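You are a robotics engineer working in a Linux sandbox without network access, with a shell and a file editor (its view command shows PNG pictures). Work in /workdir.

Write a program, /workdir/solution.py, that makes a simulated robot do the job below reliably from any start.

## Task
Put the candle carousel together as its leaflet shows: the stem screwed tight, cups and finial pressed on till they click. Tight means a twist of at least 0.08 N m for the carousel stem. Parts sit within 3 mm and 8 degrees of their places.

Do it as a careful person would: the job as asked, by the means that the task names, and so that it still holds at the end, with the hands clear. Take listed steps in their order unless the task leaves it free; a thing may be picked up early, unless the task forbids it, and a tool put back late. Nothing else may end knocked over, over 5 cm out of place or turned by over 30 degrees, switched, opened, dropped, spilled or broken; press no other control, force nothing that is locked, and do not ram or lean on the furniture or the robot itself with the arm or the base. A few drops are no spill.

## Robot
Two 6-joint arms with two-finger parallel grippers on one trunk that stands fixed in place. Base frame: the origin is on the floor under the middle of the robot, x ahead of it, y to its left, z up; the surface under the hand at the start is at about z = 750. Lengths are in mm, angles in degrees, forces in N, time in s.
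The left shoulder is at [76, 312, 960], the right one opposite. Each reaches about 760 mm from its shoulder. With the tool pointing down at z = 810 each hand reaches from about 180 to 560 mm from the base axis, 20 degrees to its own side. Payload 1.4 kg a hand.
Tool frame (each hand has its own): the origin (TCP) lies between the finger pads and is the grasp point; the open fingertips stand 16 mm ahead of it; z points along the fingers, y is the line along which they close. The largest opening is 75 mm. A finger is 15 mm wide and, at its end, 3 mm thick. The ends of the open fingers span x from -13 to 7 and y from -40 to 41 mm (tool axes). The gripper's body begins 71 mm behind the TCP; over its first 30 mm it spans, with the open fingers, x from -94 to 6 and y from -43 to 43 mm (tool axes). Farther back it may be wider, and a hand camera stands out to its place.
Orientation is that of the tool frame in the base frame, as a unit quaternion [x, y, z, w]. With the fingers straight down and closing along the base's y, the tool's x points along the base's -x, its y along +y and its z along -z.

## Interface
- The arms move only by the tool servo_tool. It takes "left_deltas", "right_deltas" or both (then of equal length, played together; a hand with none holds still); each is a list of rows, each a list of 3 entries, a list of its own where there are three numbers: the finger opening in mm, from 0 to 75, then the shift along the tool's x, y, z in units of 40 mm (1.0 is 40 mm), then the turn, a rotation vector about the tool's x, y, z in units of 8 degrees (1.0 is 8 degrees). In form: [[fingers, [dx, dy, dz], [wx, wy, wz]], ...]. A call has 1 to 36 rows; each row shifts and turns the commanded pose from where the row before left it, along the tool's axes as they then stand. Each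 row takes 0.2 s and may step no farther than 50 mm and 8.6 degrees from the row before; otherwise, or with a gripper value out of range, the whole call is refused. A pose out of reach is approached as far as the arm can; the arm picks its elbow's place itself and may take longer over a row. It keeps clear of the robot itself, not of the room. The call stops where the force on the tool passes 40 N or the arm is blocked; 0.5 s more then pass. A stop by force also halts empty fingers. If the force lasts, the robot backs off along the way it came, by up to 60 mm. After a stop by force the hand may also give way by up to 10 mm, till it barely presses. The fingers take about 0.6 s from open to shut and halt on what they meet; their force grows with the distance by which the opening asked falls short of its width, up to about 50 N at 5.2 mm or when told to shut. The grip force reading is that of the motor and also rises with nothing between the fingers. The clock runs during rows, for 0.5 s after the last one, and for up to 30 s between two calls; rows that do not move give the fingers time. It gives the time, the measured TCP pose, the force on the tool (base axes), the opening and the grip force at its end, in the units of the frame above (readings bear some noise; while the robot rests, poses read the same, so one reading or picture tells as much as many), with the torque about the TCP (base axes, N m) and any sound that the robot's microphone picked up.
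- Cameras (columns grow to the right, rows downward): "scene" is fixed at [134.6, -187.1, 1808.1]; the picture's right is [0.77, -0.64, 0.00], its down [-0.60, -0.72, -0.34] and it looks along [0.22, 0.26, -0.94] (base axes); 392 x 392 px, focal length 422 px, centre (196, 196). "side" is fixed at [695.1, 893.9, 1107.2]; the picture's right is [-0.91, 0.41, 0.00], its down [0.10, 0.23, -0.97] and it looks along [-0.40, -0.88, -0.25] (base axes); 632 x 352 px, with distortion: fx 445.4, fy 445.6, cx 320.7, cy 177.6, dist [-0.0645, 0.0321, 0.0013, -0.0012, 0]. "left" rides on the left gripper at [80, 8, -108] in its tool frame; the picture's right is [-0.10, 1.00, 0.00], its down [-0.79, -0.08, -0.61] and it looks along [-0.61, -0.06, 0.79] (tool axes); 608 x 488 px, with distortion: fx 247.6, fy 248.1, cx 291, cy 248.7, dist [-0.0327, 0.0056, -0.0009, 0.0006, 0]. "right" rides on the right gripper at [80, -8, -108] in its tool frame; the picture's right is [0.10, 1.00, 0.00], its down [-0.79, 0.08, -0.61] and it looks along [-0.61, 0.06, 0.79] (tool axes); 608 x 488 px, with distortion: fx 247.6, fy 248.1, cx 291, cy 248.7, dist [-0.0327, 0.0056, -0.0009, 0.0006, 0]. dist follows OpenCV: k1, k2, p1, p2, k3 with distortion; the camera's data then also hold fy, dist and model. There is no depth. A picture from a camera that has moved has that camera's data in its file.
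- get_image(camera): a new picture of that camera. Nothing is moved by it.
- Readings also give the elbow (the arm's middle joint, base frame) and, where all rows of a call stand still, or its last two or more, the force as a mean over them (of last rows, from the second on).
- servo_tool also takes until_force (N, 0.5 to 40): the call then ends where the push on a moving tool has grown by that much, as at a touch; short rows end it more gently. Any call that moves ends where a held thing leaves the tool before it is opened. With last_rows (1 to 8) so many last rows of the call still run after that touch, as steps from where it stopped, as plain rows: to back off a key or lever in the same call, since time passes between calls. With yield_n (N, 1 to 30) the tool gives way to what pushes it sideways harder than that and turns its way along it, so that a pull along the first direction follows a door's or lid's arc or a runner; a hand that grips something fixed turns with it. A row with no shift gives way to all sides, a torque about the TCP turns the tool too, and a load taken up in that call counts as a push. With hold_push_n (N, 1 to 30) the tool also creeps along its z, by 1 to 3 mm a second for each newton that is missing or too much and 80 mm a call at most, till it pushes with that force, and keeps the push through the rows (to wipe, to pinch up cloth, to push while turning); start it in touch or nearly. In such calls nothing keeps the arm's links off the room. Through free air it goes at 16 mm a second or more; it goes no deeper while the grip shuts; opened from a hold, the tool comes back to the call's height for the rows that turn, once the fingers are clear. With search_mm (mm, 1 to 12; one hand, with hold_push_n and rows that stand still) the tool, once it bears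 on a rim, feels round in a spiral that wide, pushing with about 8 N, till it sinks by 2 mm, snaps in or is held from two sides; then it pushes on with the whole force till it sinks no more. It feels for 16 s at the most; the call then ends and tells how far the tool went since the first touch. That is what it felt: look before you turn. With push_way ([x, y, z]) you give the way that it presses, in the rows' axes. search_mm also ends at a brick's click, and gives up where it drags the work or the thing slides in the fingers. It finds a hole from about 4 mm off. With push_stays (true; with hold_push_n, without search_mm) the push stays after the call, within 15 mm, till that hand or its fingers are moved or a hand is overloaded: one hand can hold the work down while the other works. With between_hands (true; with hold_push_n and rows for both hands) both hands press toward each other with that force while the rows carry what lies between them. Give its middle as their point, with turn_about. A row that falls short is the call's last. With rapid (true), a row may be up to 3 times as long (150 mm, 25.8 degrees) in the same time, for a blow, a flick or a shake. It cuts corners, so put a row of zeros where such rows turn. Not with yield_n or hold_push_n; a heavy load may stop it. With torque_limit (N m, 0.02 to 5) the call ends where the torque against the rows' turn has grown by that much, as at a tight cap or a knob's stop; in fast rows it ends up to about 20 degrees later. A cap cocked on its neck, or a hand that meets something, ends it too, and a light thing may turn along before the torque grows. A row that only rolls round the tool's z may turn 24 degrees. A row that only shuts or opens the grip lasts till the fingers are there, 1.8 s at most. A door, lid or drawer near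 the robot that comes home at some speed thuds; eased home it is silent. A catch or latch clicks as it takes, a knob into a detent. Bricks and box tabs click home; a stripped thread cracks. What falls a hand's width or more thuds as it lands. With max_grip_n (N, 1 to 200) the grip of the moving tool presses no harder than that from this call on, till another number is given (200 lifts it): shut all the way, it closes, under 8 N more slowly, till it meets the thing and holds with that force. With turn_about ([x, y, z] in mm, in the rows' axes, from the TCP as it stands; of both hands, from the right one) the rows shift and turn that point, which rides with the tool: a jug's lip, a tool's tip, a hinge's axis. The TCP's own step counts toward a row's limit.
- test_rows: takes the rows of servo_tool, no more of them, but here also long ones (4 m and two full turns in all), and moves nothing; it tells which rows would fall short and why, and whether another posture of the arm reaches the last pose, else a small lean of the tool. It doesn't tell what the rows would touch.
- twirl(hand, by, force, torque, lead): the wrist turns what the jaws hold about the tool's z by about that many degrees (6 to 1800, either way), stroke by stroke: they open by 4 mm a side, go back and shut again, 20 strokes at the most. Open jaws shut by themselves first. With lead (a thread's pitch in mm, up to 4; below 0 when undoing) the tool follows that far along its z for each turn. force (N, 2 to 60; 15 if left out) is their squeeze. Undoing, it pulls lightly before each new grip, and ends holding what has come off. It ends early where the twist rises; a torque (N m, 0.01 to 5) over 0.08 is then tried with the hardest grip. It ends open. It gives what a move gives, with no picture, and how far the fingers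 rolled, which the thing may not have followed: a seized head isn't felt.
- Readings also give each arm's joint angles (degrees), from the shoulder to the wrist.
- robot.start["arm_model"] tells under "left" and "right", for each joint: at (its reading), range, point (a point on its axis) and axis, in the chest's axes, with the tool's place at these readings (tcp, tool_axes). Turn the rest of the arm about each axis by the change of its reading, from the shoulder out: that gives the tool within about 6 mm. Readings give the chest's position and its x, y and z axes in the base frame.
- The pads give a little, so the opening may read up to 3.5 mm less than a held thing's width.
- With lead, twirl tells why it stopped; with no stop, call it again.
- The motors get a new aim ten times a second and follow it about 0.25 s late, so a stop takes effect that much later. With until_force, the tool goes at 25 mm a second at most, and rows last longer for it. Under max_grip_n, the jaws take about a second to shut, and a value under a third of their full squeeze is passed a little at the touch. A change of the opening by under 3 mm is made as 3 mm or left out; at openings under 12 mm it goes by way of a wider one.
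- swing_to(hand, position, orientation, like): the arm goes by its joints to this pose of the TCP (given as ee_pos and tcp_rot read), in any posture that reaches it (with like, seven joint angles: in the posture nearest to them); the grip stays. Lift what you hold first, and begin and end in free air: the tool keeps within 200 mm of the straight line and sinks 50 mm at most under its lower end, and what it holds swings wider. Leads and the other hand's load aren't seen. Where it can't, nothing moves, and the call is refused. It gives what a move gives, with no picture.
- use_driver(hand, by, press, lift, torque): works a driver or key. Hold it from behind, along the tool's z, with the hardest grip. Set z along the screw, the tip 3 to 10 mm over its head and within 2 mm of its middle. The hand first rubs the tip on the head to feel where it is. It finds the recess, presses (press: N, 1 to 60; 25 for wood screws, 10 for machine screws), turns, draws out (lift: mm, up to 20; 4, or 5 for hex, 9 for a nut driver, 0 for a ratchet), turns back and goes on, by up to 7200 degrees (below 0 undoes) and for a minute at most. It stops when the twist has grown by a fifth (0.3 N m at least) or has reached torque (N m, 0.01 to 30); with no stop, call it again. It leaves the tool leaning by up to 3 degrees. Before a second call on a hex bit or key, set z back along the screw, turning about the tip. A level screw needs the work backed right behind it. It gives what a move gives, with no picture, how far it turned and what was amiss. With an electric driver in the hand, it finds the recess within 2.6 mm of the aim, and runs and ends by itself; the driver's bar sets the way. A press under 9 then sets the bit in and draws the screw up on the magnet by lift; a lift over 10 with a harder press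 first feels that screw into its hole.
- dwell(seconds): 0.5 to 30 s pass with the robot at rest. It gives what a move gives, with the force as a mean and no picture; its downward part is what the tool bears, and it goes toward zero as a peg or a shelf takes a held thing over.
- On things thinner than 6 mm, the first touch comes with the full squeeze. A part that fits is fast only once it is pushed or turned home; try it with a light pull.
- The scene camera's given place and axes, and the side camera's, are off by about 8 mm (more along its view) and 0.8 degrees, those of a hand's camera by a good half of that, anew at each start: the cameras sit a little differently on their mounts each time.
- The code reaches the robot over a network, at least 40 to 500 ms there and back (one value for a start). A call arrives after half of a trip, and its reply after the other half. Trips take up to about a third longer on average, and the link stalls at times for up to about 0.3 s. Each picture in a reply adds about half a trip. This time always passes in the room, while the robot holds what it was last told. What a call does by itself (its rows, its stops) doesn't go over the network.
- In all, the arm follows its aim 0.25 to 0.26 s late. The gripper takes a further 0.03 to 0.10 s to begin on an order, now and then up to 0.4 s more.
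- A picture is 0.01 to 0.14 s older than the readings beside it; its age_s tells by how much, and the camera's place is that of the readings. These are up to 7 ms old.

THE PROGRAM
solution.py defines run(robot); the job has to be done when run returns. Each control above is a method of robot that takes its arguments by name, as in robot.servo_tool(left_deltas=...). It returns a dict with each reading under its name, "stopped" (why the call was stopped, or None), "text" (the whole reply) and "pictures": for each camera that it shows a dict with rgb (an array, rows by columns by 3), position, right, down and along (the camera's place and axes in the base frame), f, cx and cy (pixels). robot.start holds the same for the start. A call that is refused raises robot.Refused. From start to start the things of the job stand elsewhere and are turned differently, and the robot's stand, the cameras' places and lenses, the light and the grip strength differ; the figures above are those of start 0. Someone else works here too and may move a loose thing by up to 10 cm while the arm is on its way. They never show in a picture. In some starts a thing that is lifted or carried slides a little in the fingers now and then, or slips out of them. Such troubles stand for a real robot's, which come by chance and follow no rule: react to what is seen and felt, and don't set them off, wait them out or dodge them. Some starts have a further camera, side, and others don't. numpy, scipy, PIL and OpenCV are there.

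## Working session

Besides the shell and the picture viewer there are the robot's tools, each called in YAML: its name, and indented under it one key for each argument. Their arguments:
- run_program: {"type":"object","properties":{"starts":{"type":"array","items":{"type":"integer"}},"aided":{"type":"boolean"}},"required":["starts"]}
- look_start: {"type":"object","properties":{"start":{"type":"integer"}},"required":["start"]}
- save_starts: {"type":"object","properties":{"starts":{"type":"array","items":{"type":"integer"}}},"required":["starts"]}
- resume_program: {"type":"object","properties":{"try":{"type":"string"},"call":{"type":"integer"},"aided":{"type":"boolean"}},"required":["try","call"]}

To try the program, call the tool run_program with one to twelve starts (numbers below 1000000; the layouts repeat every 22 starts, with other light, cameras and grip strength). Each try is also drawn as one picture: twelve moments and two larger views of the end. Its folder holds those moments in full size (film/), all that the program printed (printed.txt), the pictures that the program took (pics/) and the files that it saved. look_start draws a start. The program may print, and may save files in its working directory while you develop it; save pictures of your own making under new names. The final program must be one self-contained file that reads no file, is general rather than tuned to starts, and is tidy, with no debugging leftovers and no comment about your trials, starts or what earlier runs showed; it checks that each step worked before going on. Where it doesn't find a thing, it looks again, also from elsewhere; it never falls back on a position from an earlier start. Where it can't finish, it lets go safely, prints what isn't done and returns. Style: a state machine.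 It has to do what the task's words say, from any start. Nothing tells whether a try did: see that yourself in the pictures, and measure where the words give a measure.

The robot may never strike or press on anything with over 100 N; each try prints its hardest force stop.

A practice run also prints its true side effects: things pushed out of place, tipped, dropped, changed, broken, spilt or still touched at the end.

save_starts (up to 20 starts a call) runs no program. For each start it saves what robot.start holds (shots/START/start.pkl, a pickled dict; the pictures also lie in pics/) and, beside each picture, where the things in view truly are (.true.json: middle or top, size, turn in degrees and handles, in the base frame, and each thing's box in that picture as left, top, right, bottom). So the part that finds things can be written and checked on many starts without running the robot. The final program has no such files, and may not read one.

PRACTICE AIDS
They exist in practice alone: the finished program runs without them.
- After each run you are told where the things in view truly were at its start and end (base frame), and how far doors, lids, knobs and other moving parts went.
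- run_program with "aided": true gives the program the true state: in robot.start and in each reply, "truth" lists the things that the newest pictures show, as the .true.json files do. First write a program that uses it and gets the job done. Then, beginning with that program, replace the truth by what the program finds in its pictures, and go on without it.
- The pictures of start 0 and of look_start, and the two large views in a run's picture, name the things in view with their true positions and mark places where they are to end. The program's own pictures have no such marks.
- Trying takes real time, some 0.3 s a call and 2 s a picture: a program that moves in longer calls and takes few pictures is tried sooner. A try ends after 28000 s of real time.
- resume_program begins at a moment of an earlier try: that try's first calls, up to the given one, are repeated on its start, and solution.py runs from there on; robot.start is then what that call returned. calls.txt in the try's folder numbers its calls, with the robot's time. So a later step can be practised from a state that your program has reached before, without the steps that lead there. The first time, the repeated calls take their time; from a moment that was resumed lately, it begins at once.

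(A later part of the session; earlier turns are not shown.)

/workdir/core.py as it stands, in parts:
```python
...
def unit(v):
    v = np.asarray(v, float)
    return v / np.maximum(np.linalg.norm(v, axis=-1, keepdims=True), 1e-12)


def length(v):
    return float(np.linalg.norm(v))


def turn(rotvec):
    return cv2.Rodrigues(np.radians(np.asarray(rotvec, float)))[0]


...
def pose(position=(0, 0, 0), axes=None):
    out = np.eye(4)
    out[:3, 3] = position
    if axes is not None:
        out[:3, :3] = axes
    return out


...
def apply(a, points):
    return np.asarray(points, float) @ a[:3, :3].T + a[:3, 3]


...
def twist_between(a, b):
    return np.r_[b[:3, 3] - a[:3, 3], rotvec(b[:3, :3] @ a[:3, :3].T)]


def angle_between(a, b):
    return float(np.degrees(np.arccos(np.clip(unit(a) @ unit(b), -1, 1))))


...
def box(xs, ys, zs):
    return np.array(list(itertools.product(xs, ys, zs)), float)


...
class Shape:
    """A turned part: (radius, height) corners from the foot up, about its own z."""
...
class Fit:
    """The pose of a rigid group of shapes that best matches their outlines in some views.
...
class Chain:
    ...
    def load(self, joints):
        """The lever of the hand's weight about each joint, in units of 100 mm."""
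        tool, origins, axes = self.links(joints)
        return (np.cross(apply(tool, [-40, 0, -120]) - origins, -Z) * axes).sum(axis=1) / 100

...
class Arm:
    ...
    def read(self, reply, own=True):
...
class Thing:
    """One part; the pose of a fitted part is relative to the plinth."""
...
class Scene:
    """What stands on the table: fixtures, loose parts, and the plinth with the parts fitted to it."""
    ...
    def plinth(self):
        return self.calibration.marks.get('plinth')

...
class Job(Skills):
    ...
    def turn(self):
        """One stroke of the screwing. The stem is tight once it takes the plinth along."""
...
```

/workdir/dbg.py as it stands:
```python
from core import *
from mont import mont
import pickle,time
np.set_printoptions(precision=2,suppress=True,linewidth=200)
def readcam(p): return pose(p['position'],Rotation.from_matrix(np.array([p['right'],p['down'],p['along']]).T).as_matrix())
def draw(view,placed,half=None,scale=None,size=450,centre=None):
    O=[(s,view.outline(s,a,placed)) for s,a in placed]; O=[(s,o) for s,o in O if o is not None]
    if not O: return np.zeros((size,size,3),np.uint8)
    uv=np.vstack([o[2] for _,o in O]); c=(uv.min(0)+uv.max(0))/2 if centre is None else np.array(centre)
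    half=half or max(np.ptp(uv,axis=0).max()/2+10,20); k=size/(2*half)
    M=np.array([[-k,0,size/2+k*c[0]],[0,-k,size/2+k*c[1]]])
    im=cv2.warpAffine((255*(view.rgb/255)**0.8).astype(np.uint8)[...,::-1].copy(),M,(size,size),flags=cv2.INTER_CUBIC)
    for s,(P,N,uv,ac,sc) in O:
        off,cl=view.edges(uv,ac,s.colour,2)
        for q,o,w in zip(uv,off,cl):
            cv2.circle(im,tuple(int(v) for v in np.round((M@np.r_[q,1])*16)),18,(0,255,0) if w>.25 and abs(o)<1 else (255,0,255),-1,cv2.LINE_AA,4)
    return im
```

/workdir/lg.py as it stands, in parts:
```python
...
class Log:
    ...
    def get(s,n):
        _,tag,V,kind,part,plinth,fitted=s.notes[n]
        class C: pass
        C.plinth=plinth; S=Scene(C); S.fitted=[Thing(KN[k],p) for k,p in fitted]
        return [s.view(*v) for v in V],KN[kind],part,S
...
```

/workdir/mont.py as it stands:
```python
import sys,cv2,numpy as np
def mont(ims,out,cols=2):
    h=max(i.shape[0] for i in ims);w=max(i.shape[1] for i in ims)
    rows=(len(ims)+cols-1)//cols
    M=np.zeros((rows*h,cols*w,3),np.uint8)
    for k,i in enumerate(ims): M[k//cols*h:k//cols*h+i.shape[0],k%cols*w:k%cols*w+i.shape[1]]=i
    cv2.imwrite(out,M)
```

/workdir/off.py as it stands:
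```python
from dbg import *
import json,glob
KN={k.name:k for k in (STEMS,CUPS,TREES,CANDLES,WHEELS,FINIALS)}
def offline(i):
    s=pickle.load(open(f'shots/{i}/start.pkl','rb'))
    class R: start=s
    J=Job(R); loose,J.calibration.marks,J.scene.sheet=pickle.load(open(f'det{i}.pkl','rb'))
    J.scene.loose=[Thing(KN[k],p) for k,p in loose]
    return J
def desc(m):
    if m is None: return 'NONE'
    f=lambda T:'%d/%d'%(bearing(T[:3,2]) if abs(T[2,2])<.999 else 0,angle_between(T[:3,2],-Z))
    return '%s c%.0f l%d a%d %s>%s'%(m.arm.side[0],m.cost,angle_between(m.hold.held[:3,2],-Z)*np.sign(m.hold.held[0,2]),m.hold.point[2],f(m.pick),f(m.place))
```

```bash
cd /workdir; python - <<'E'
s=open('lg.py').read()
s=s.replace("        C.plinth=plinth; S=Scene(C);","        C.marks={**s.snaps[0].get('marks',{}),'plinth':plinth}; S=Scene(C); S.sheet=s.snaps[0].get('sheet');")
open('lg.py','w').write(s)
E
grep -n 'sight vane\|above' runs/031_start14/out.txt | sed -n '13,18p'; grep 'sight cup' runs/031_start11/out.txt | tail -3; python - <<'E'
from lg import *
L=Log('031_start14'); ims=[]
for n in (762,764,771,773):
    if n in L.notes:
        V,K,part,S=L.get(n); ims.append(draw(V[0],Thing(K,part).shapes,size=480))
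L=Log('031_start3')
for n in (757,773):
    V,K,part,S=L.get(n)
    for v in V: ims.append(draw(v,Thing(K,part).shapes,size=480))
mont(ims,'v1.png',4)
E
cat t25a.txt t25b.txt | sed 's/| cand [^|]*//g'
```

```text
322:764  above 0.03 [ 0.1 -0.2 -0.4 -0.   0.  -3.2] T [497, -119, 776] -89 0 P [542, 72] 154
332:771  sight vane wheel 0.63 [ 0.   1.1  1.9 -0.1 -0.   0.2] T [497, -119, 776] -89 0 P [542, 72] 154
334:773  above 0.29 [-0.8 -2.6 -3.2 -0.3 -0.2 -0.9] T [497, -119, 776] -89 0 P [542, 72] 154
345:780  sight vane wheel 0.64 [-0.6  2.   1.1 -0.1  0.1  0.3] T [497, -119, 776] -89 0 P [542, 72] 154
347:783  above 0.28 [-0.4 -3.1 -3.  -0.5 -0.1 -1. ] T [497, -119, 776] -89 0 P [542, 72] 154
358:790  sight vane wheel 0.63 [-0.7  0.8  1.7 -0.1  0.   0.3] T [497, -119, 776] -89 0 P [542, 72] 154
621  sight cup 0.42 [-0.1 -1.4 -0.1  0.  -1.1 -0.5] T [377, 330, 766] -92 70 P [463, 100] 72
627  sight cup 0.43 [ 0.4 -1.2  0.1  0.5 -3.7 -7.3] T [377, 330, 766] -92 70 P [463, 100] 72
633  sight cup 0.44 [ 1.1 -1.9 -0.   0.6 -3.4 -9.1] T [377, 330, 766] -92 70 P [463, 100] 72
```

View /workdir/v1.png

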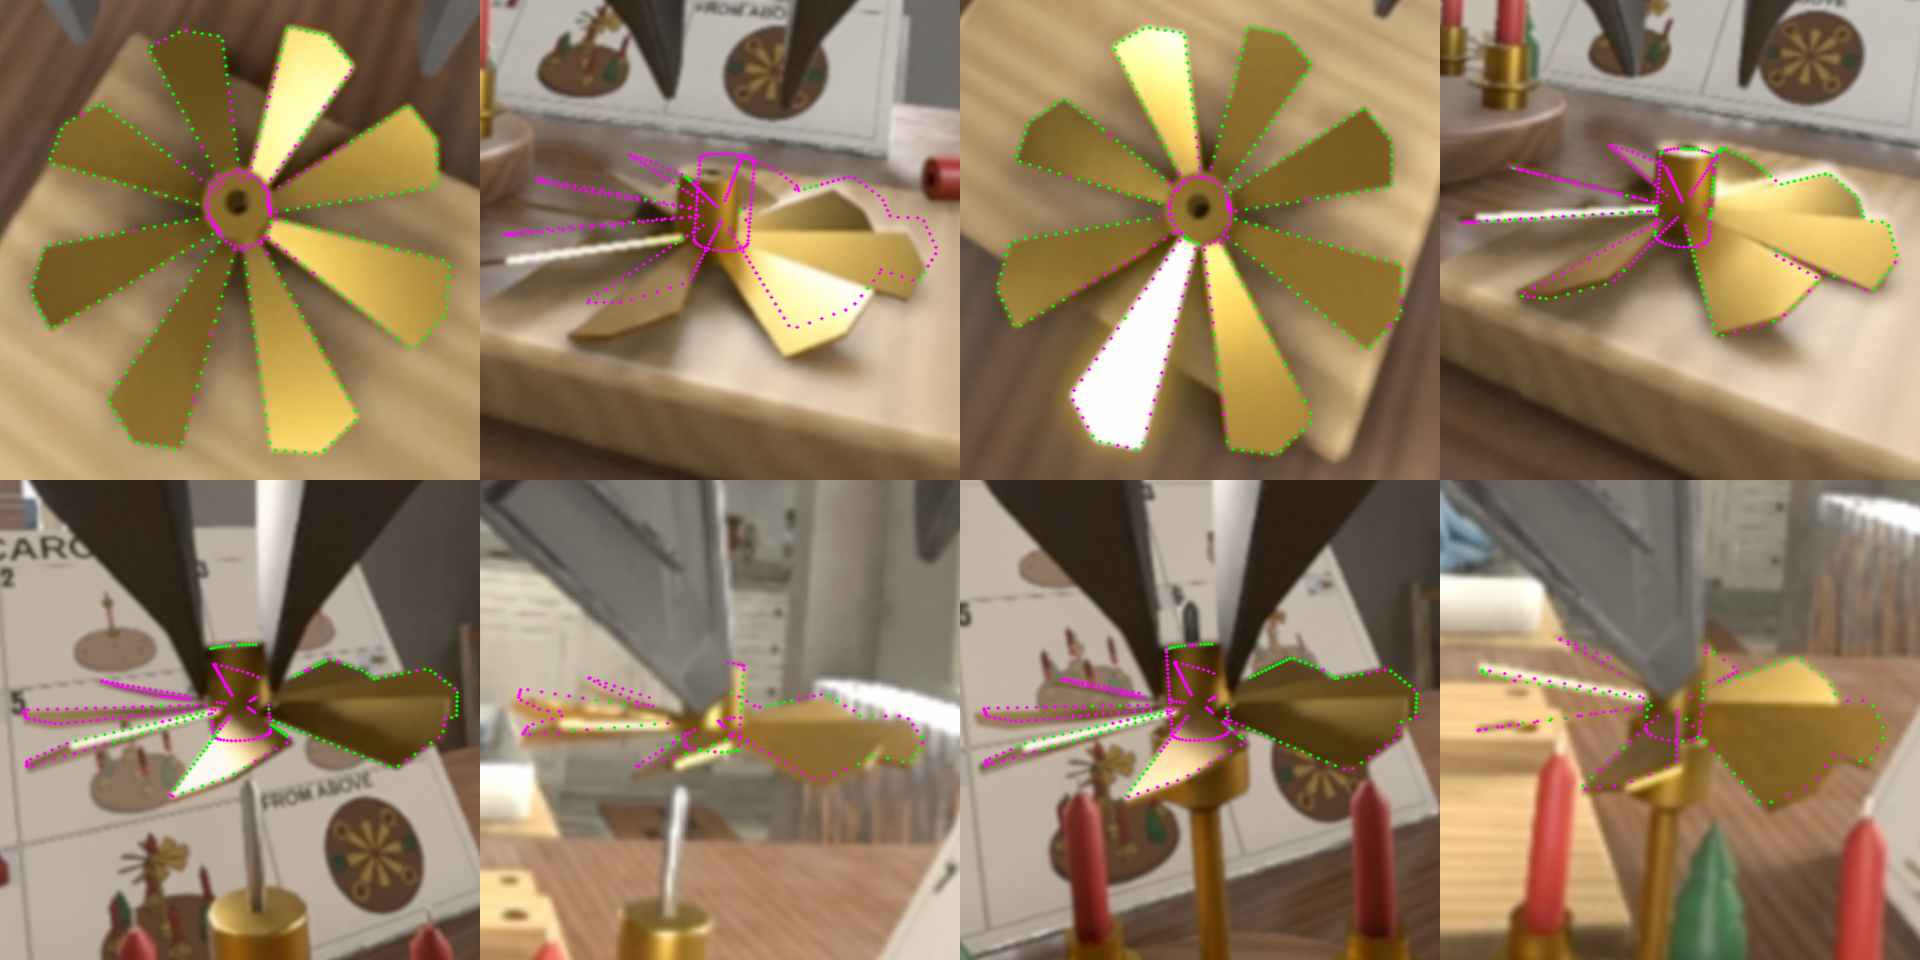

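```bash
cd /workdir; grep 'sight cup' runs/031_start11/out.txt | tail -32 | awk '{printf "%s:%s ",$1,$4}'; python - <<'E'
from lg import *
L=Log('031_start11'); ims=[]
for n in [n for n in L.notes if n>440][:24:6]:
    V,K,part,S=L.get(n); ims.append(draw(V[0],Thing(K,part).shapes,size=480,half=50))
L=Log('031_start3')
for n in (522,552):
    V,K,part,S=L.get(n)
    for v in V: ims.append(draw(v,Thing(K,part).shapes,size=480))
mont(ims,'v1.png',4)
E
cat t25a.txt t25b.txt | sed 's/| cand [^|]*//g'
```

```text
409:0.79 409:0.31 444:0.48 450:0.45 457:0.44 463:0.41 470:0.42 476:0.43 483:0.48 490:0.44 497:0.47 504:0.44 511:0.46 517:0.39 524:0.48 531:0.42 537:0.42 545:0.4 551:0.45 557:0.44 566:0.42 572:0.47 578:0.41 584:0.41 590:0.42 596:0.44 603:0.43 609:0.41 615:0.47 621:0.42 627:0.43 633:0.44 
```

View /workdir/v1.png

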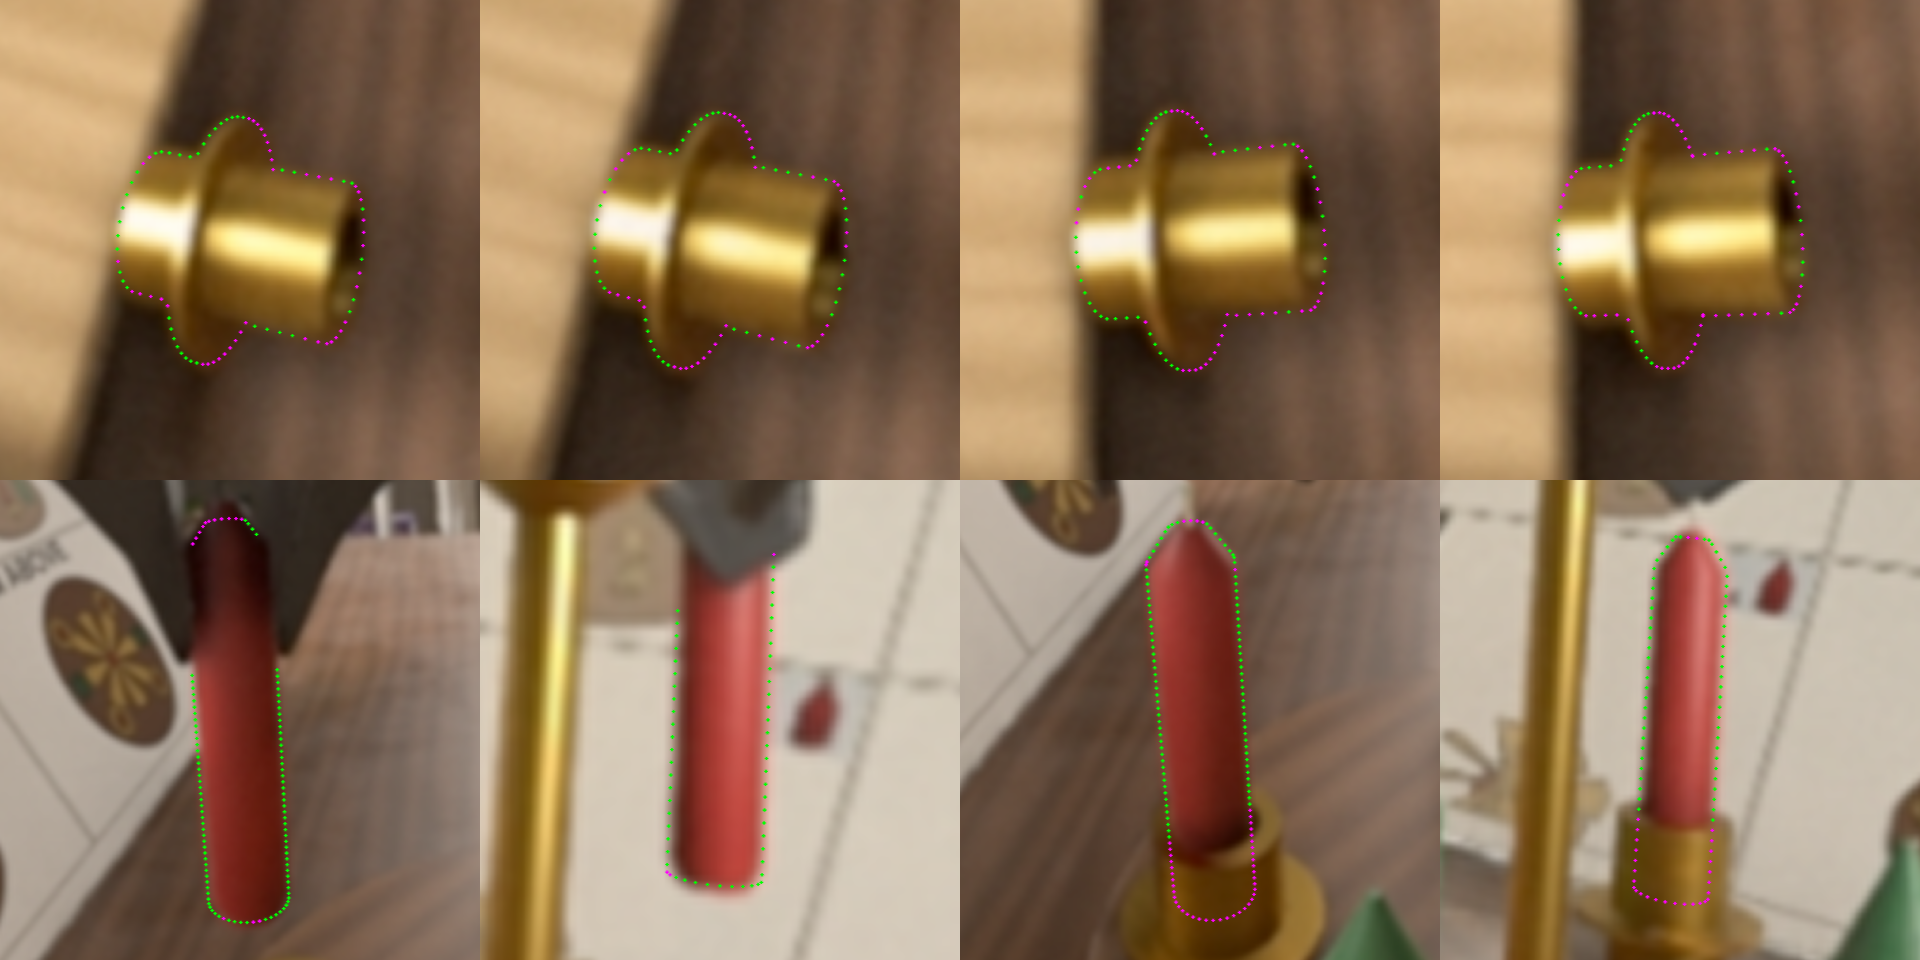

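```bash
cd /workdir; ps aux | grep t25 | head; cat t25a.txt t25b.txt | sed 's/| cand [^|]*//g'; cat > t48.py <<'E'
from lg import *
import core
D=[]
for r in ('031_start3','031_start14'):
    L=Log(r)
    for n,e in L.notes.items():
        if e[1]=='check' and e[3]=='candle' and n<800:
            V,K,part,S=L.get(n); D.append((V,S))
for prof in ([(6.3,0),(6.3,55),(3,60)],[(6.3,0),(6.3,56),(1.5,62.5)],[(6.3,0),(6.3,56),(1.0,63.5)],[(6.2,0),(6.2,55.5),(1.5,63)],[(6.1,0),(6.1,55),(2,62.5)]):
    sh=Shape('candle','red',prof); o=[]
    for V,S in D:
        th=S.fitted[-1]; at=S.plinth@th.pose
        f=Fit(V,[(sh,pose())],at,[1.5,1.5,3,3,3,.01],others=[(s,S.plinth@l) for s,l in S.assembly if l is not th.pose]); o.append((f.merit,twist_between(at,f.pose)[2]))
    print(prof,np.mean(o,0),np.std(o,0))
E
python t48.py
```

```text
agent     6586  0.0  0.0   4320  2700 ?        S    05:36   0:00 grep t25
[(6.3, 0), (6.3, 55), (3, 60)] [0.81 2.58] [0.04 0.72]
[(6.3, 0), (6.3, 56), (1.5, 62.5)] [0.81 1.51] [0.03 0.54]
[(6.3, 0), (6.3, 56), (1.0, 63.5)] [0.81 1.24] [0.04 0.56]
[(6.2, 0), (6.2, 55.5), (1.5, 63)] [0.81 1.61] [0.04 0.66]
[(6.1, 0), (6.1, 55), (2, 62.5)] [0.81 1.88] [0.03 0.65]
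```

```bash
cd /workdir; sed -i 's/^for prof in .*/for prof in ([(6.3,0),(6.3,57),(1.5,64)],[(6.3,0),(6.3,58),(1.5,64)],[(6.3,0),(6.3,57),(2.5,64)],[(6.2,0),(6.2,57.5),(2,64)],[(6.4,0),(6.4,57),(2,64)]):/' t48.py; python t48.py; grep -h '"name": "\(carousel candle\|vane wheel\|finial\)"' -A12 shots/3/pics/000_scene.true.json | tr -d ' \n' | cut -c1-600; python -c "
import json
for t in json.load(open('shots/3/pics/000_scene.true.json'))['things']: print(t['name'],t['size'])" | sort -u; sleep 240; cat t25a.txt t25b.txt | sed 's/| cand [^|]*//g'
```

```text
[(6.3, 0), (6.3, 57), (1.5, 64)] [0.82 0.25] [0.03 0.55]
[(6.3, 0), (6.3, 58), (1.5, 64)] [ 0.81 -0.22] [0.03 0.68]
[(6.3, 0), (6.3, 57), (2.5, 64)] [ 0.81 -0.35] [0.04 0.58]
[(6.2, 0), (6.2, 57.5), (2, 64)] [ 0.82 -0.06] [0.03 0.66]
[(6.4, 0), (6.4, 57), (2, 64)] [ 0.8  -0.19] [0.04 0.57]
{"time_s":0.0,"things":[{"name":"carouselplinth","centre":[515.0,104.0,766.0],"size":[184.0,184.0,33.0],"yaw":-95.0,"tilt":0,"foot_top_z":[750.0,783.0],"box":[174,214,232,271]},{"name":"carouselcandle","centre":[422.0,375.0,798.0],"size":[13.0,13.0,65.0],"yaw":90.0,"tilt":0,"foot_top_z":[766.0,831.0],"box":[290,220,297,228]},{"name":"carouselcandle","centre":[512.0,375.0,798.0],"size":[13.0,13.0,65.0],"yaw":90.0,"tilt":0,"foot_top_z":[766.0,831.0],"box":[287,249,295,256]},{"name":"carouselcandle","centre":[422.0,425.0,798.0],"size":[13.0,13.0,65.0],"yaw":90.0,"tilt":0,"foot_top_z":[766.0,831.0
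candle board [150.0, 220.0, 34.0]
candle cup [32.0, 32.0, 28.0]
carousel candle [13.0, 13.0, 65.0]
carousel plinth [184.0, 184.0, 33.0]
carousel stem [24.0, 24.0, 141.0]
finial [16.0, 16.0, 30.0]
trimmings board [150.0, 220.0, 24.0]
vane wheel [108.0, 108.0, 21.0]
wooden fir tree [26.0, 26.0, 58.0]
0 [498.  55.] | stem r c5 l-50 a2 -10/49>70/49 | cup r c25 l-39 a10 50/39>50/39 3s | cup l c15 l0 a7 0/0>0/0 | cup l c13 l-9 a7 9/9>-99/10 | cup l c12 l0 a7 0/0>0/0 | tree r c13 l-29 a13 9/30>70/29 6s | **FAIL tree 61s T90 | vane l c17 l-50 a10 -49/49>0/49 | fini T89 r c52 l-70 a13 -52/22>40/69 7s
2 [478.  55.] | stem r c5 l-39 a2 -19/39>70/39 | cup l c20 l-19 a10 0/19>-19/19 | cup l c13 l0 a7 0/0>0/0 | cup l c13 l-9 a7 -50/10>-99/10 | cup T59 l c42 l39 a10 114/21>-99/40 | tree r c11 l-19 a10 0/20>0/19 9s | tree r c21 l-50 a13 10/50>10/49 | vane l c17 l-50 a10 -49/49>0/49 | fini T90 r c61 l-59 a13 62/31>40/59 15s
4 [498.  98.] | stem r c5 l-50 a2 0/50>70/50 | cup l c19 l-19 a10 50/20>-19/19 | cup l c13 l0 a7 0/0>0/0 | cup T62 l c24 l-39 a10 90/22>10/39 | cup T56 l c24 l29 a7 0/26>-109/29 | tree r c12 l-29 a13 19/29>70/30 6s | tree l c13 l-39 a13 -50/40>-9/39 | vane l c17 l-50 a10 -39/50>0/49 | **FAIL finial 12s T90
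5 [484.  94.] | stem r c5 l-50 a2 30/49>68/50 | cup l c12 l0 a7 0/0>0/0 | cup l c18 l-19 a10 -10/20>-21/19 | cup l c12 l0 a7 0/0>0/0 | cup T67 l c12 l-90 a10 -71/24>-90/30 32s RELAY T59 | cup T59 r c21 l19 a7 90/39>-31/19 | tree l c14 l-39 a13 -49/39>-11/40 4s | tree r c12 l-29 a13 30/30>68/30 4s | vane l c18 l-50 a10 -29/50>-1/50 | fini T89 r c62 l59 a13 33/29>-21/59 12s
12 [554. -53.] | stem r c5 l-39 a2 -10/39>50/39 | cup T57 r c38 l-50 a10 41/17>40/49 4s | cup l c25 l-39 a10 0/39>-39/39 | **FAIL cup 0s | **FAIL cup 0s | tree T90 r c12 l90 a13 0/0>0/0 41s RELAY T90 | tree T90 r c23 l-50 a13 135/39>0/49 | **FAIL tree 0s | **FAIL candle 0s | vane r c17 l-50 a10 12/50>0/49 | **FAIL finial 13s T90
13 [499.  37.] | stem r c5 l-39 a2 -19/40>67/40 | cup l c17 l-19 a10 -19/19>-42/20 | cup l c31 l-39 a10 -10/39>17/40 | cup l c12 l0 a7 0/0>0/0 | cup T64 l c39 l50 a10 86/14>27/50 | tree l c13 l-50 a10 -59/50>-2/50 4s | tree r c11 l-19 a10 19/20>-2/20 5s | vane l c22 l-50 a10 -36/50>-2/50 | fini T89 r c23 l100 a13 -72/10>134/9 30s RELAY T90 | fini T90 r c45 l-59 a13 -45/30>37/60 4s
14 [562.  47.] | stem r c5 l-59 a2 -10/60>62/60 | cup r c34 l-39 a10 50/39>42/40 21s | cup l c22 l-29 a7 -10/30>-37/30 | cup l c18 l-19 a10 0/20>-37/20 | cup l c16 l0 a7 0/0>0/0 | tree l c32 l-50 a13 -49/50>-67/50 34s | tree r c13 l-29 a13 0/30>22/30 | vane l c17 l-50 a10 -39/50>-27/50 | fini T90 r c33 l100 a13 -22/13>-45/9 28s RELAY T90 | fini T90 r c45 l-59 a13 135/30>22/60
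15 [485. -65.] | stem r c5 l-29 a2 -39/29>57/29 | cup l c20 l-29 a7 -20/29>-42/29 | cup r c25 l-39 a10 50/39>37/39 | cup l c16 l0 a7 0/0>0/0 | cup l c21 l-29 a7 -20/29>-52/29 | tree r c13 l-19 a10 19/19>-2/19 4s | tree T90 r c28 l-110 a13 1/19>70/22 23s RELAY T90 | tree T90 l c29 l-50 a13 -135/40>-12/49 | vane r c19 l-29 a10 23/30>57/29 | **FAIL finial 9s T90
```

```bash
cd /workdir; cat > t49.py <<'E'
from dbg import *
import sys
for run in sys.argv[1:]:
    C=pickle.load(open(f'runs/{run}/calls.pkl','rb'))[1]; s=pickle.load(open('shots/%s/start.pkl'%run.split('start')[1],'rb'))
    P=lambda r,h:pose(r[h+'_ee_pos'],Rotation.from_quat(r[h+'_tcp_rot']).as_matrix())
    cmd={h:P(s,h) for h in('left','right')}; t0=0
    for n,name,kw,r in C:
        if name=='swing_to': cmd[kw['hand']]=pose(kw['position'],Rotation.from_quat(kw['orientation']).as_matrix())
        if name=='servo_tool':
            h='left' if 'left_deltas' in kw else 'right'
            for g,d,w in kw[h+'_deltas']: cmd[h]=cmd[h]@pose(np.array(d)*40,turn(np.array(w)*8))
            tw=twist_between(P(r,h),cmd[h])
            if length(tw[:3])>32 or r['stopped'] or r.get('heard'): print(n,h,len(kw[h+'_deltas']),'%.1f'%(r['t']-t0),round(length(tw[:3])),round(length(tw[3:]),1),'tilt',round(angle_between(P(r,h)[:3,2],-Z)),r[h+'_wrist_force'],r['stopped'],r.get('heard'))
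            if 'commanded pose is now' in r['text']: cmd[h]=P(r,h); print(r['text'][:300])
        t0=r.get('t',t0)
E
python t49.py 031_start3 031_start14; cat t25a.txt t25b.txt | sed 's/| cand [^|]*//g' | grep -v '^\(0\|2\|4\|5\|12\|13\|14\|15\) '
```

```text
256 left 10 3.0 33 6.2 tilt 61 [0.7, -0.1, 2.7] None None
258 left 10 4.1 34 6.1 tilt 60 [-0.7, 0.1, 4.8] None None
267 left 10 3.0 32 6.1 tilt 61 [-0.4, 0.5, 1.8] None None
269 left 10 3.9 34 6.0 tilt 60 [-1.2, 1.2, 4.9] None None
278 left 10 3.0 33 6.5 tilt 61 [-0.7, -0.4, 1.8] None None
280 left 10 3.8 34 6.3 tilt 61 [-1.3, -0.5, 4.6] None None
290 left 10 3.0 32 7.1 tilt 61 [-0.3, -0.2, 2.5] None None
323 left 5 3.8 64 9.6 tilt 22 [-4.0, 1.3, 10.4] None None
324 left 5 2.0 87 13.3 tilt 22 [0.3, 0.5, 15.2] None None
325 left 5 2.0 108 16.8 tilt 22 [1.4, -1.6, 18.5] None snap
326 left 5 2.0 64 9.4 tilt 22 [-0.4, -0.6, 10.9] None None
359 left 5 4.4 61 8.6 tilt 12 [0.6, 0.2, 11.4] None None
360 left 5 2.1 83 12.0 tilt 12 [-2.6, 1.3, 15.5] None None
361 left 5 2.0 103 15.2 tilt 12 [-1.3, 0.8, 21.4] None snap
362 left 5 1.9 60 8.4 tilt 12 [0.8, -1.1, 12.3] None None
394 left 5 4.5 43 5.8 tilt 2 [-0.2, 0.8, 10.0] None None
395 left 5 2.0 59 7.8 tilt 2 [-0.8, 0.1, 14.8] None None
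396 left 5 1.9 72 9.8 tilt 2 [-0.7, 1.0, 19.6] None snap
397 left 5 2.1 43 5.5 tilt 2 [-3.6, 0.9, 10.6] None None
431 left 5 3.8 41 5.9 tilt 2 [-3.0, 1.3, 10.4] None None
432 left 5 2.0 57 8.3 tilt 1 [-1.5, 0.7, 15.5] None None
433 left 5 2.0 71 10.3 tilt 1 [-1.6, -0.5, 24.6] None snap
434 left 5 2.0 41 5.7 tilt 2 [-3.1, 0.5, 11.4] None None
496 right 17 4.4 40 6.5 tilt 52 [0.2, 1.3, 1.4] None None
500 right 5 2.0 34 5.2 tilt 52 [-2.1, -0.7, 5.6] None None
585 left 17 4.4 32 4.6 tilt 32 [-2.8, 1.8, 4.4] None None
805 right 17 4.4 47 7.4 tilt 50 [0.5, 0.3, 4.6] None None
808 right 5 4.5 109 17.9 tilt 50 [-1.3, -0.7, 2.5] stopped in row 5 (right hand): the arm was blocked; the commanded pose is now the measured one None
t: 2028.2
left_ee_pos: [452.6, 196.1, 1015.3]
left_tcp_rot: [0.391, 0.774, -0.207, 0.453]
left_wrist_force: [0.2, -0.4, -0.7]
left_mean force: [0.69, 0.59, 0.17]
left_ft_torque: [-0.02, -0.01, -0.01]
left_width: 75.1
left_gripper_force: 0.0
left_joint angles: [1.8, -2.0, 0.0, 114.3, 19.5, 48.9, -32.
826 right 17 4.4 46 7.2 tilt 51 [-1.6, -1.5, 7.0] None None
829 right 5 4.2 102 16.8 tilt 50 [-3.6, -2.2, 11.3] None None
830 right 5 2.4 145 24.4 tilt 51 [-2.1, -1.1, 3.5] stopped in row 5 (right hand): the arm was blocked; the commanded pose is now the measured one snap
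t: 2079.2
left_ee_pos: [453.2, 201.3, 1001.7]
left_tcp_rot: [0.409, 0.811, -0.169, 0.383]
left_wrist_force: [0.0, 0.7, -0.1]
left_mean force: [0.19, 0.02, 0.08]
left_ft_torque: [0.0, 0.01, 0.01]
left_width: 75.1
left_gripper_force: 0.0
left_joint angles: [4.3, 2.8, 0.0, 106.2, 32.2, 56.7, -37.2]
lef
71 right 20 5.2 32 5.4 tilt 57 [-0.9, 0.2, 3.8] None None
84 right 20 4.6 33 5.5 tilt 60 [0.0, -1.1, 1.9] None None
99 right 20 4.6 34 5.5 tilt 59 [-0.7, -1.1, 3.3] None None
107 right 20 4.6 33 5.5 tilt 58 [-1.4, -2.0, 3.1] None None
117 right 20 4.6 34 5.6 tilt 59 [-0.5, -1.6, 3.4] None None
127 right 20 4.6 34 5.5 tilt 58 [-1.0, -1.8, 2.4] None None
138 right 20 4.6 34 5.6 tilt 58 [-0.9, -1.8, 2.8] None None
145 right 20 4.6 34 5.3 tilt 58 [-0.5, -0.8, 4.1] None None
155 right 20 4.6 34 5.6 tilt 58 [-0.8, -2.3, 3.4] None None
163 right 20 4.6 34 5.8 tilt 58 [-0.5, -1.0, 3.1] None None
171 right 20 4.6 34 5.6 tilt 58 [-1.5, 0.0, 4.0] None None
180 right 20 4.6 35 5.5 tilt 58 [-1.7, -1.6, 3.4] None None
189 right 20 4.6 34 5.7 tilt 58 [-1.0, -1.0, 3.9] None None
196 right 20 4.6 35 5.7 tilt 58 [0.2, -1.1, 3.6] None None
205 right 20 4.6 35 5.5 tilt 58 [0.3, -0.7, 3.2] None None
214 right 20 4.7 34 5.6 tilt 58 [-2.1, -1.5, 2.7] None None
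222 right 20 4.7 34 5.7 tilt 58 [0.6, -1.5, 4.2] None None
229 right 20 4.7 35 5.5 tilt 58 [-0.9, -0.2, 4.6] None None
237 right 20 4.6 34 5.6 tilt 58 [-0.9, -1.3, 3.9] None None
244 right 20 4.6 35 5.5 tilt 58 [-1.6, -0.8, 4.8] None None
252 right 20 4.7 35 5.7 tilt 58 [-0.2, 0.0, 4.0] None None
259 right 20 4.6 34 5.6 tilt 58 [-1.5, -1.7, 3.5] None None
266 right 10 2.6 39 6.4 tilt 59 [-2.0, -2.0, 4.7] None None
268 right 10 2.8 40 6.4 tilt 58 [-1.0, -1.2, 4.4] None None
270 right 10 2.8 36 5.9 tilt 58 [-0.9, -1.6, 3.3] None None
277 right 10 2.6 39 6.5 tilt 59 [-0.3, 0.1, 4.2] None None
279 right 10 2.8 40 6.5 tilt 58 [-2.1, -0.7, 3.4] None None
281 right 10 2.8 36 5.9 tilt 58 [-1.9, -2.0, 3.5] None None
290 right 10 2.6 40 6.8 tilt 59 [1.0, -0.8, 3.1] None None
292 right 10 2.8 40 6.4 tilt 58 [-2.3, -2.8, 2.6] None None
294 right 10 2.9 37 5.6 tilt 58 [-0.2, -0.6, 4.0] None None
301 right 10 2.5 39 7.0 tilt 59 [-0.5, -0.7, 3.2] None None
303 right 10 2.9 41 6.8 tilt 59 [-0.3, -2.4, 4.7] None None
305 right 10 2.8 39 6.7 tilt 58 [0.1, -0.1, 4.0] None None
335 left 5 2.8 77 11.8 tilt 38 [-1.2, 0.5, 10.6] None None
336 left 5 1.8 106 16.5 tilt 38 [-0.4, -0.1, 15.3] None None
337 left 5 2.1 138 21.9 tilt 39 [-1.4, 1.2, 4.7] stopped in row 5 (left hand): the arm was blocked; the commanded pose is now the measured one snap
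t: 690.3
left_ee_pos: [600.8, 102.9, 801.8]
left_tcp_rot: [0.409, 0.85, -0.177, 0.28]
left_wrist_force: [-1.4, 1.2, 4.7]
left_mean force: [-1.52, 0.69, 19.02]
left_ft_torque: [0.02, -0.03, 0.01]
left_width: 18.0
left_gripper_force: 53.3
left_joint angles: [14.9, 59.2, 0.0, 61.3, 29.2, 64.7, -29.5]
l
375 left 17 4.0 38 5.1 tilt 40 [-3.8, 2.6, 5.6] None None
391 left 17 4.0 33 4.7 tilt 39 [-3.4, 2.7, 4.3] None None
394 left 5 2.8 78 11.5 tilt 39 [-2.2, 0.3, 11.8] None None
395 left 5 1.6 106 16.0 tilt 39 [-4.7, 2.3, 15.8] None snap
396 left 5 1.6 62 8.9 tilt 39 [-5.0, 3.9, 10.0] None None
429 left 5 2.8 50 6.2 tilt 2 [1.1, 0.4, 11.4] None None
430 left 5 1.6 66 8.4 tilt 2 [0.1, 0.7, 20.4] None snap
431 left 5 1.6 41 4.8 tilt 2 [-3.5, 1.5, 11.4] None None
467 left 5 2.2 47 5.6 tilt 2 [-1.8, 1.6, 10.7] None None
468 left 5 1.6 63 7.7 tilt 2 [-2.5, 2.3, 16.1] None None
469 left 5 1.6 78 9.5 tilt 2 [-3.6, 2.4, 20.0] None snap
470 left 5 1.6 46 5.5 tilt 2 [-2.6, 2.1, 12.4] None None
501 right 17 4.0 47 6.4 tilt 39 [-0.5, 0.2, 6.4] None None
516 right 17 4.0 40 5.7 tilt 42 [1.5, 0.2, 2.5] None None
520 right 5 1.6 34 4.6 tilt 41 [-1.0, -1.1, 4.2] None None
555 right 17 4.0 40 6.2 tilt 47 [0.7, 1.4, 1.9] None None
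559 right 5 1.6 33 4.9 tilt 48 [-1.0, -1.5, 3.7] None None
587 left 17 4.0 33 5.6 tilt 48 [2.4, -0.4, 1.7] None None
591 left 5 1.6 33 4.6 tilt 50 [-2.8, 1.5, 3.7] None None
620 left 17 4.0 34 5.4 tilt 50 [0.0, 0.3, 3.1] None None
6 [479.  37.] | stem r c5 l-39 a2 -19/40>67/39 | cup l c14 l0 a7 0/0>0/0 | cup l c24 l19 a7 90/19>27/20 | cup l c12 l0 a7 0/0>0/0 | cup l c14 l-9 a7 -10/10>-102/10 | tree l c15 l-50 a13 -50/50>-52/50 4s | tree r c12 l-19 a10 10/20>-2/20 4s | vane r c18 l-50 a10 8/50>57/49 | fini T90 r c50 l-110 a13 50/19>135/19 15s RELAY T90 | fini T90 r c45 l-59 a13 -45/30>37/59 4s
```

```bash
cd /workdir; cat > t50.py <<'E'
from off import *
import sys
im=np.full((4*480,6*330,3),255,np.uint8)
for i in range(22):
    J=offline(i); S=J.scene; ox,oy=(i%6)*330,(i//6)*480
    px=lambda p:(int(ox+(p[0]-300)*.8),int(oy+240-(p[1]-S.plinth[1,3])*.6/0.6*0.6))
    px=lambda p:(int(ox+20+(p[0]-300)*.6),int(oy+240-(p[1]-S.plinth[1,3])*.6))
    for b,at in S.fixtures:
        c=apply(at,box((b.low[0],b.high[0]),(b.low[1],b.high[1]),[0]))[[0,1,3,2]]; cv2.polylines(im,[np.array([px(p) for p in c])],True,(0,120,200),1)
    cv2.circle(im,px(S.plinth[:3,3]),int(92*.6),(60,60,60),1)
    for t in S.loose:
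        col={'brass':(0,170,220),'red':(0,0,255),'green':(0,150,0)}[t.kind.shape.colour]
        cv2.fillConvexPoly(im,cv2.convexHull(np.array([px(p) for p in apply(t.pose,t.kind.points)])),col)
        if t.tilt>20: cv2.arrowedLine(im,px(t.middle),px(t.middle+40*unit(t.pose[:3,2]*[1,1,0])),(255,0,0),1)
    cv2.putText(im,'%d y=%d'%(i,S.plinth[1,3]),(ox+5,oy+20),0,.6,(0,0,0),2)
cv2.imwrite('v1.png',im)
E
python t50.py; cat t25a.txt t25b.txt | sed 's/| cand [^|]*//g' | grep -v '^\(0\|2\|4\|5\|6\|12\|13\|14\|15\) '
```

```text
16 [513.  57.] | stem r c5 l-50 a2 -10/49>70/49 | cup r c26 l-39 a10 49/40>50/39 11s | cup l c16 l-19 a10 0/19>-29/19 | cup l c15 l0 a7 0/0>0/0 | cup l c13 l0 a7 0/0>0/0 | tree r c12 l-50 a10 19/49>10/49 6s | tree r c17 l-50 a10 0/50>0/49 | vane r c17 l-50 a10 20/50>10/49 | **FAIL finial 20s T89
17 [552. -45.] | stem r c5 l-39 a2 -30/39>54/40 | cup r c28 l-39 a10 50/39>44/40 | cup l c24 l-39 a10 -19/39>-35/39 | cup l c26 l-29 a13 50/30>-35/29 | cup T110 r c29 l70 a13 0/40>-45/10 15s RELAY T59 | cup T59 r c18 l-19 a10 135/39>54/20 | tree r c14 l-29 a13 0/30>74/30 5s | tree r c16 l-39 a13 10/39>-5/39 | vane r c22 l-50 a10 19/50>14/49 | fini T90 r c48 l-59 a13 -88/30>4/59 3s
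```

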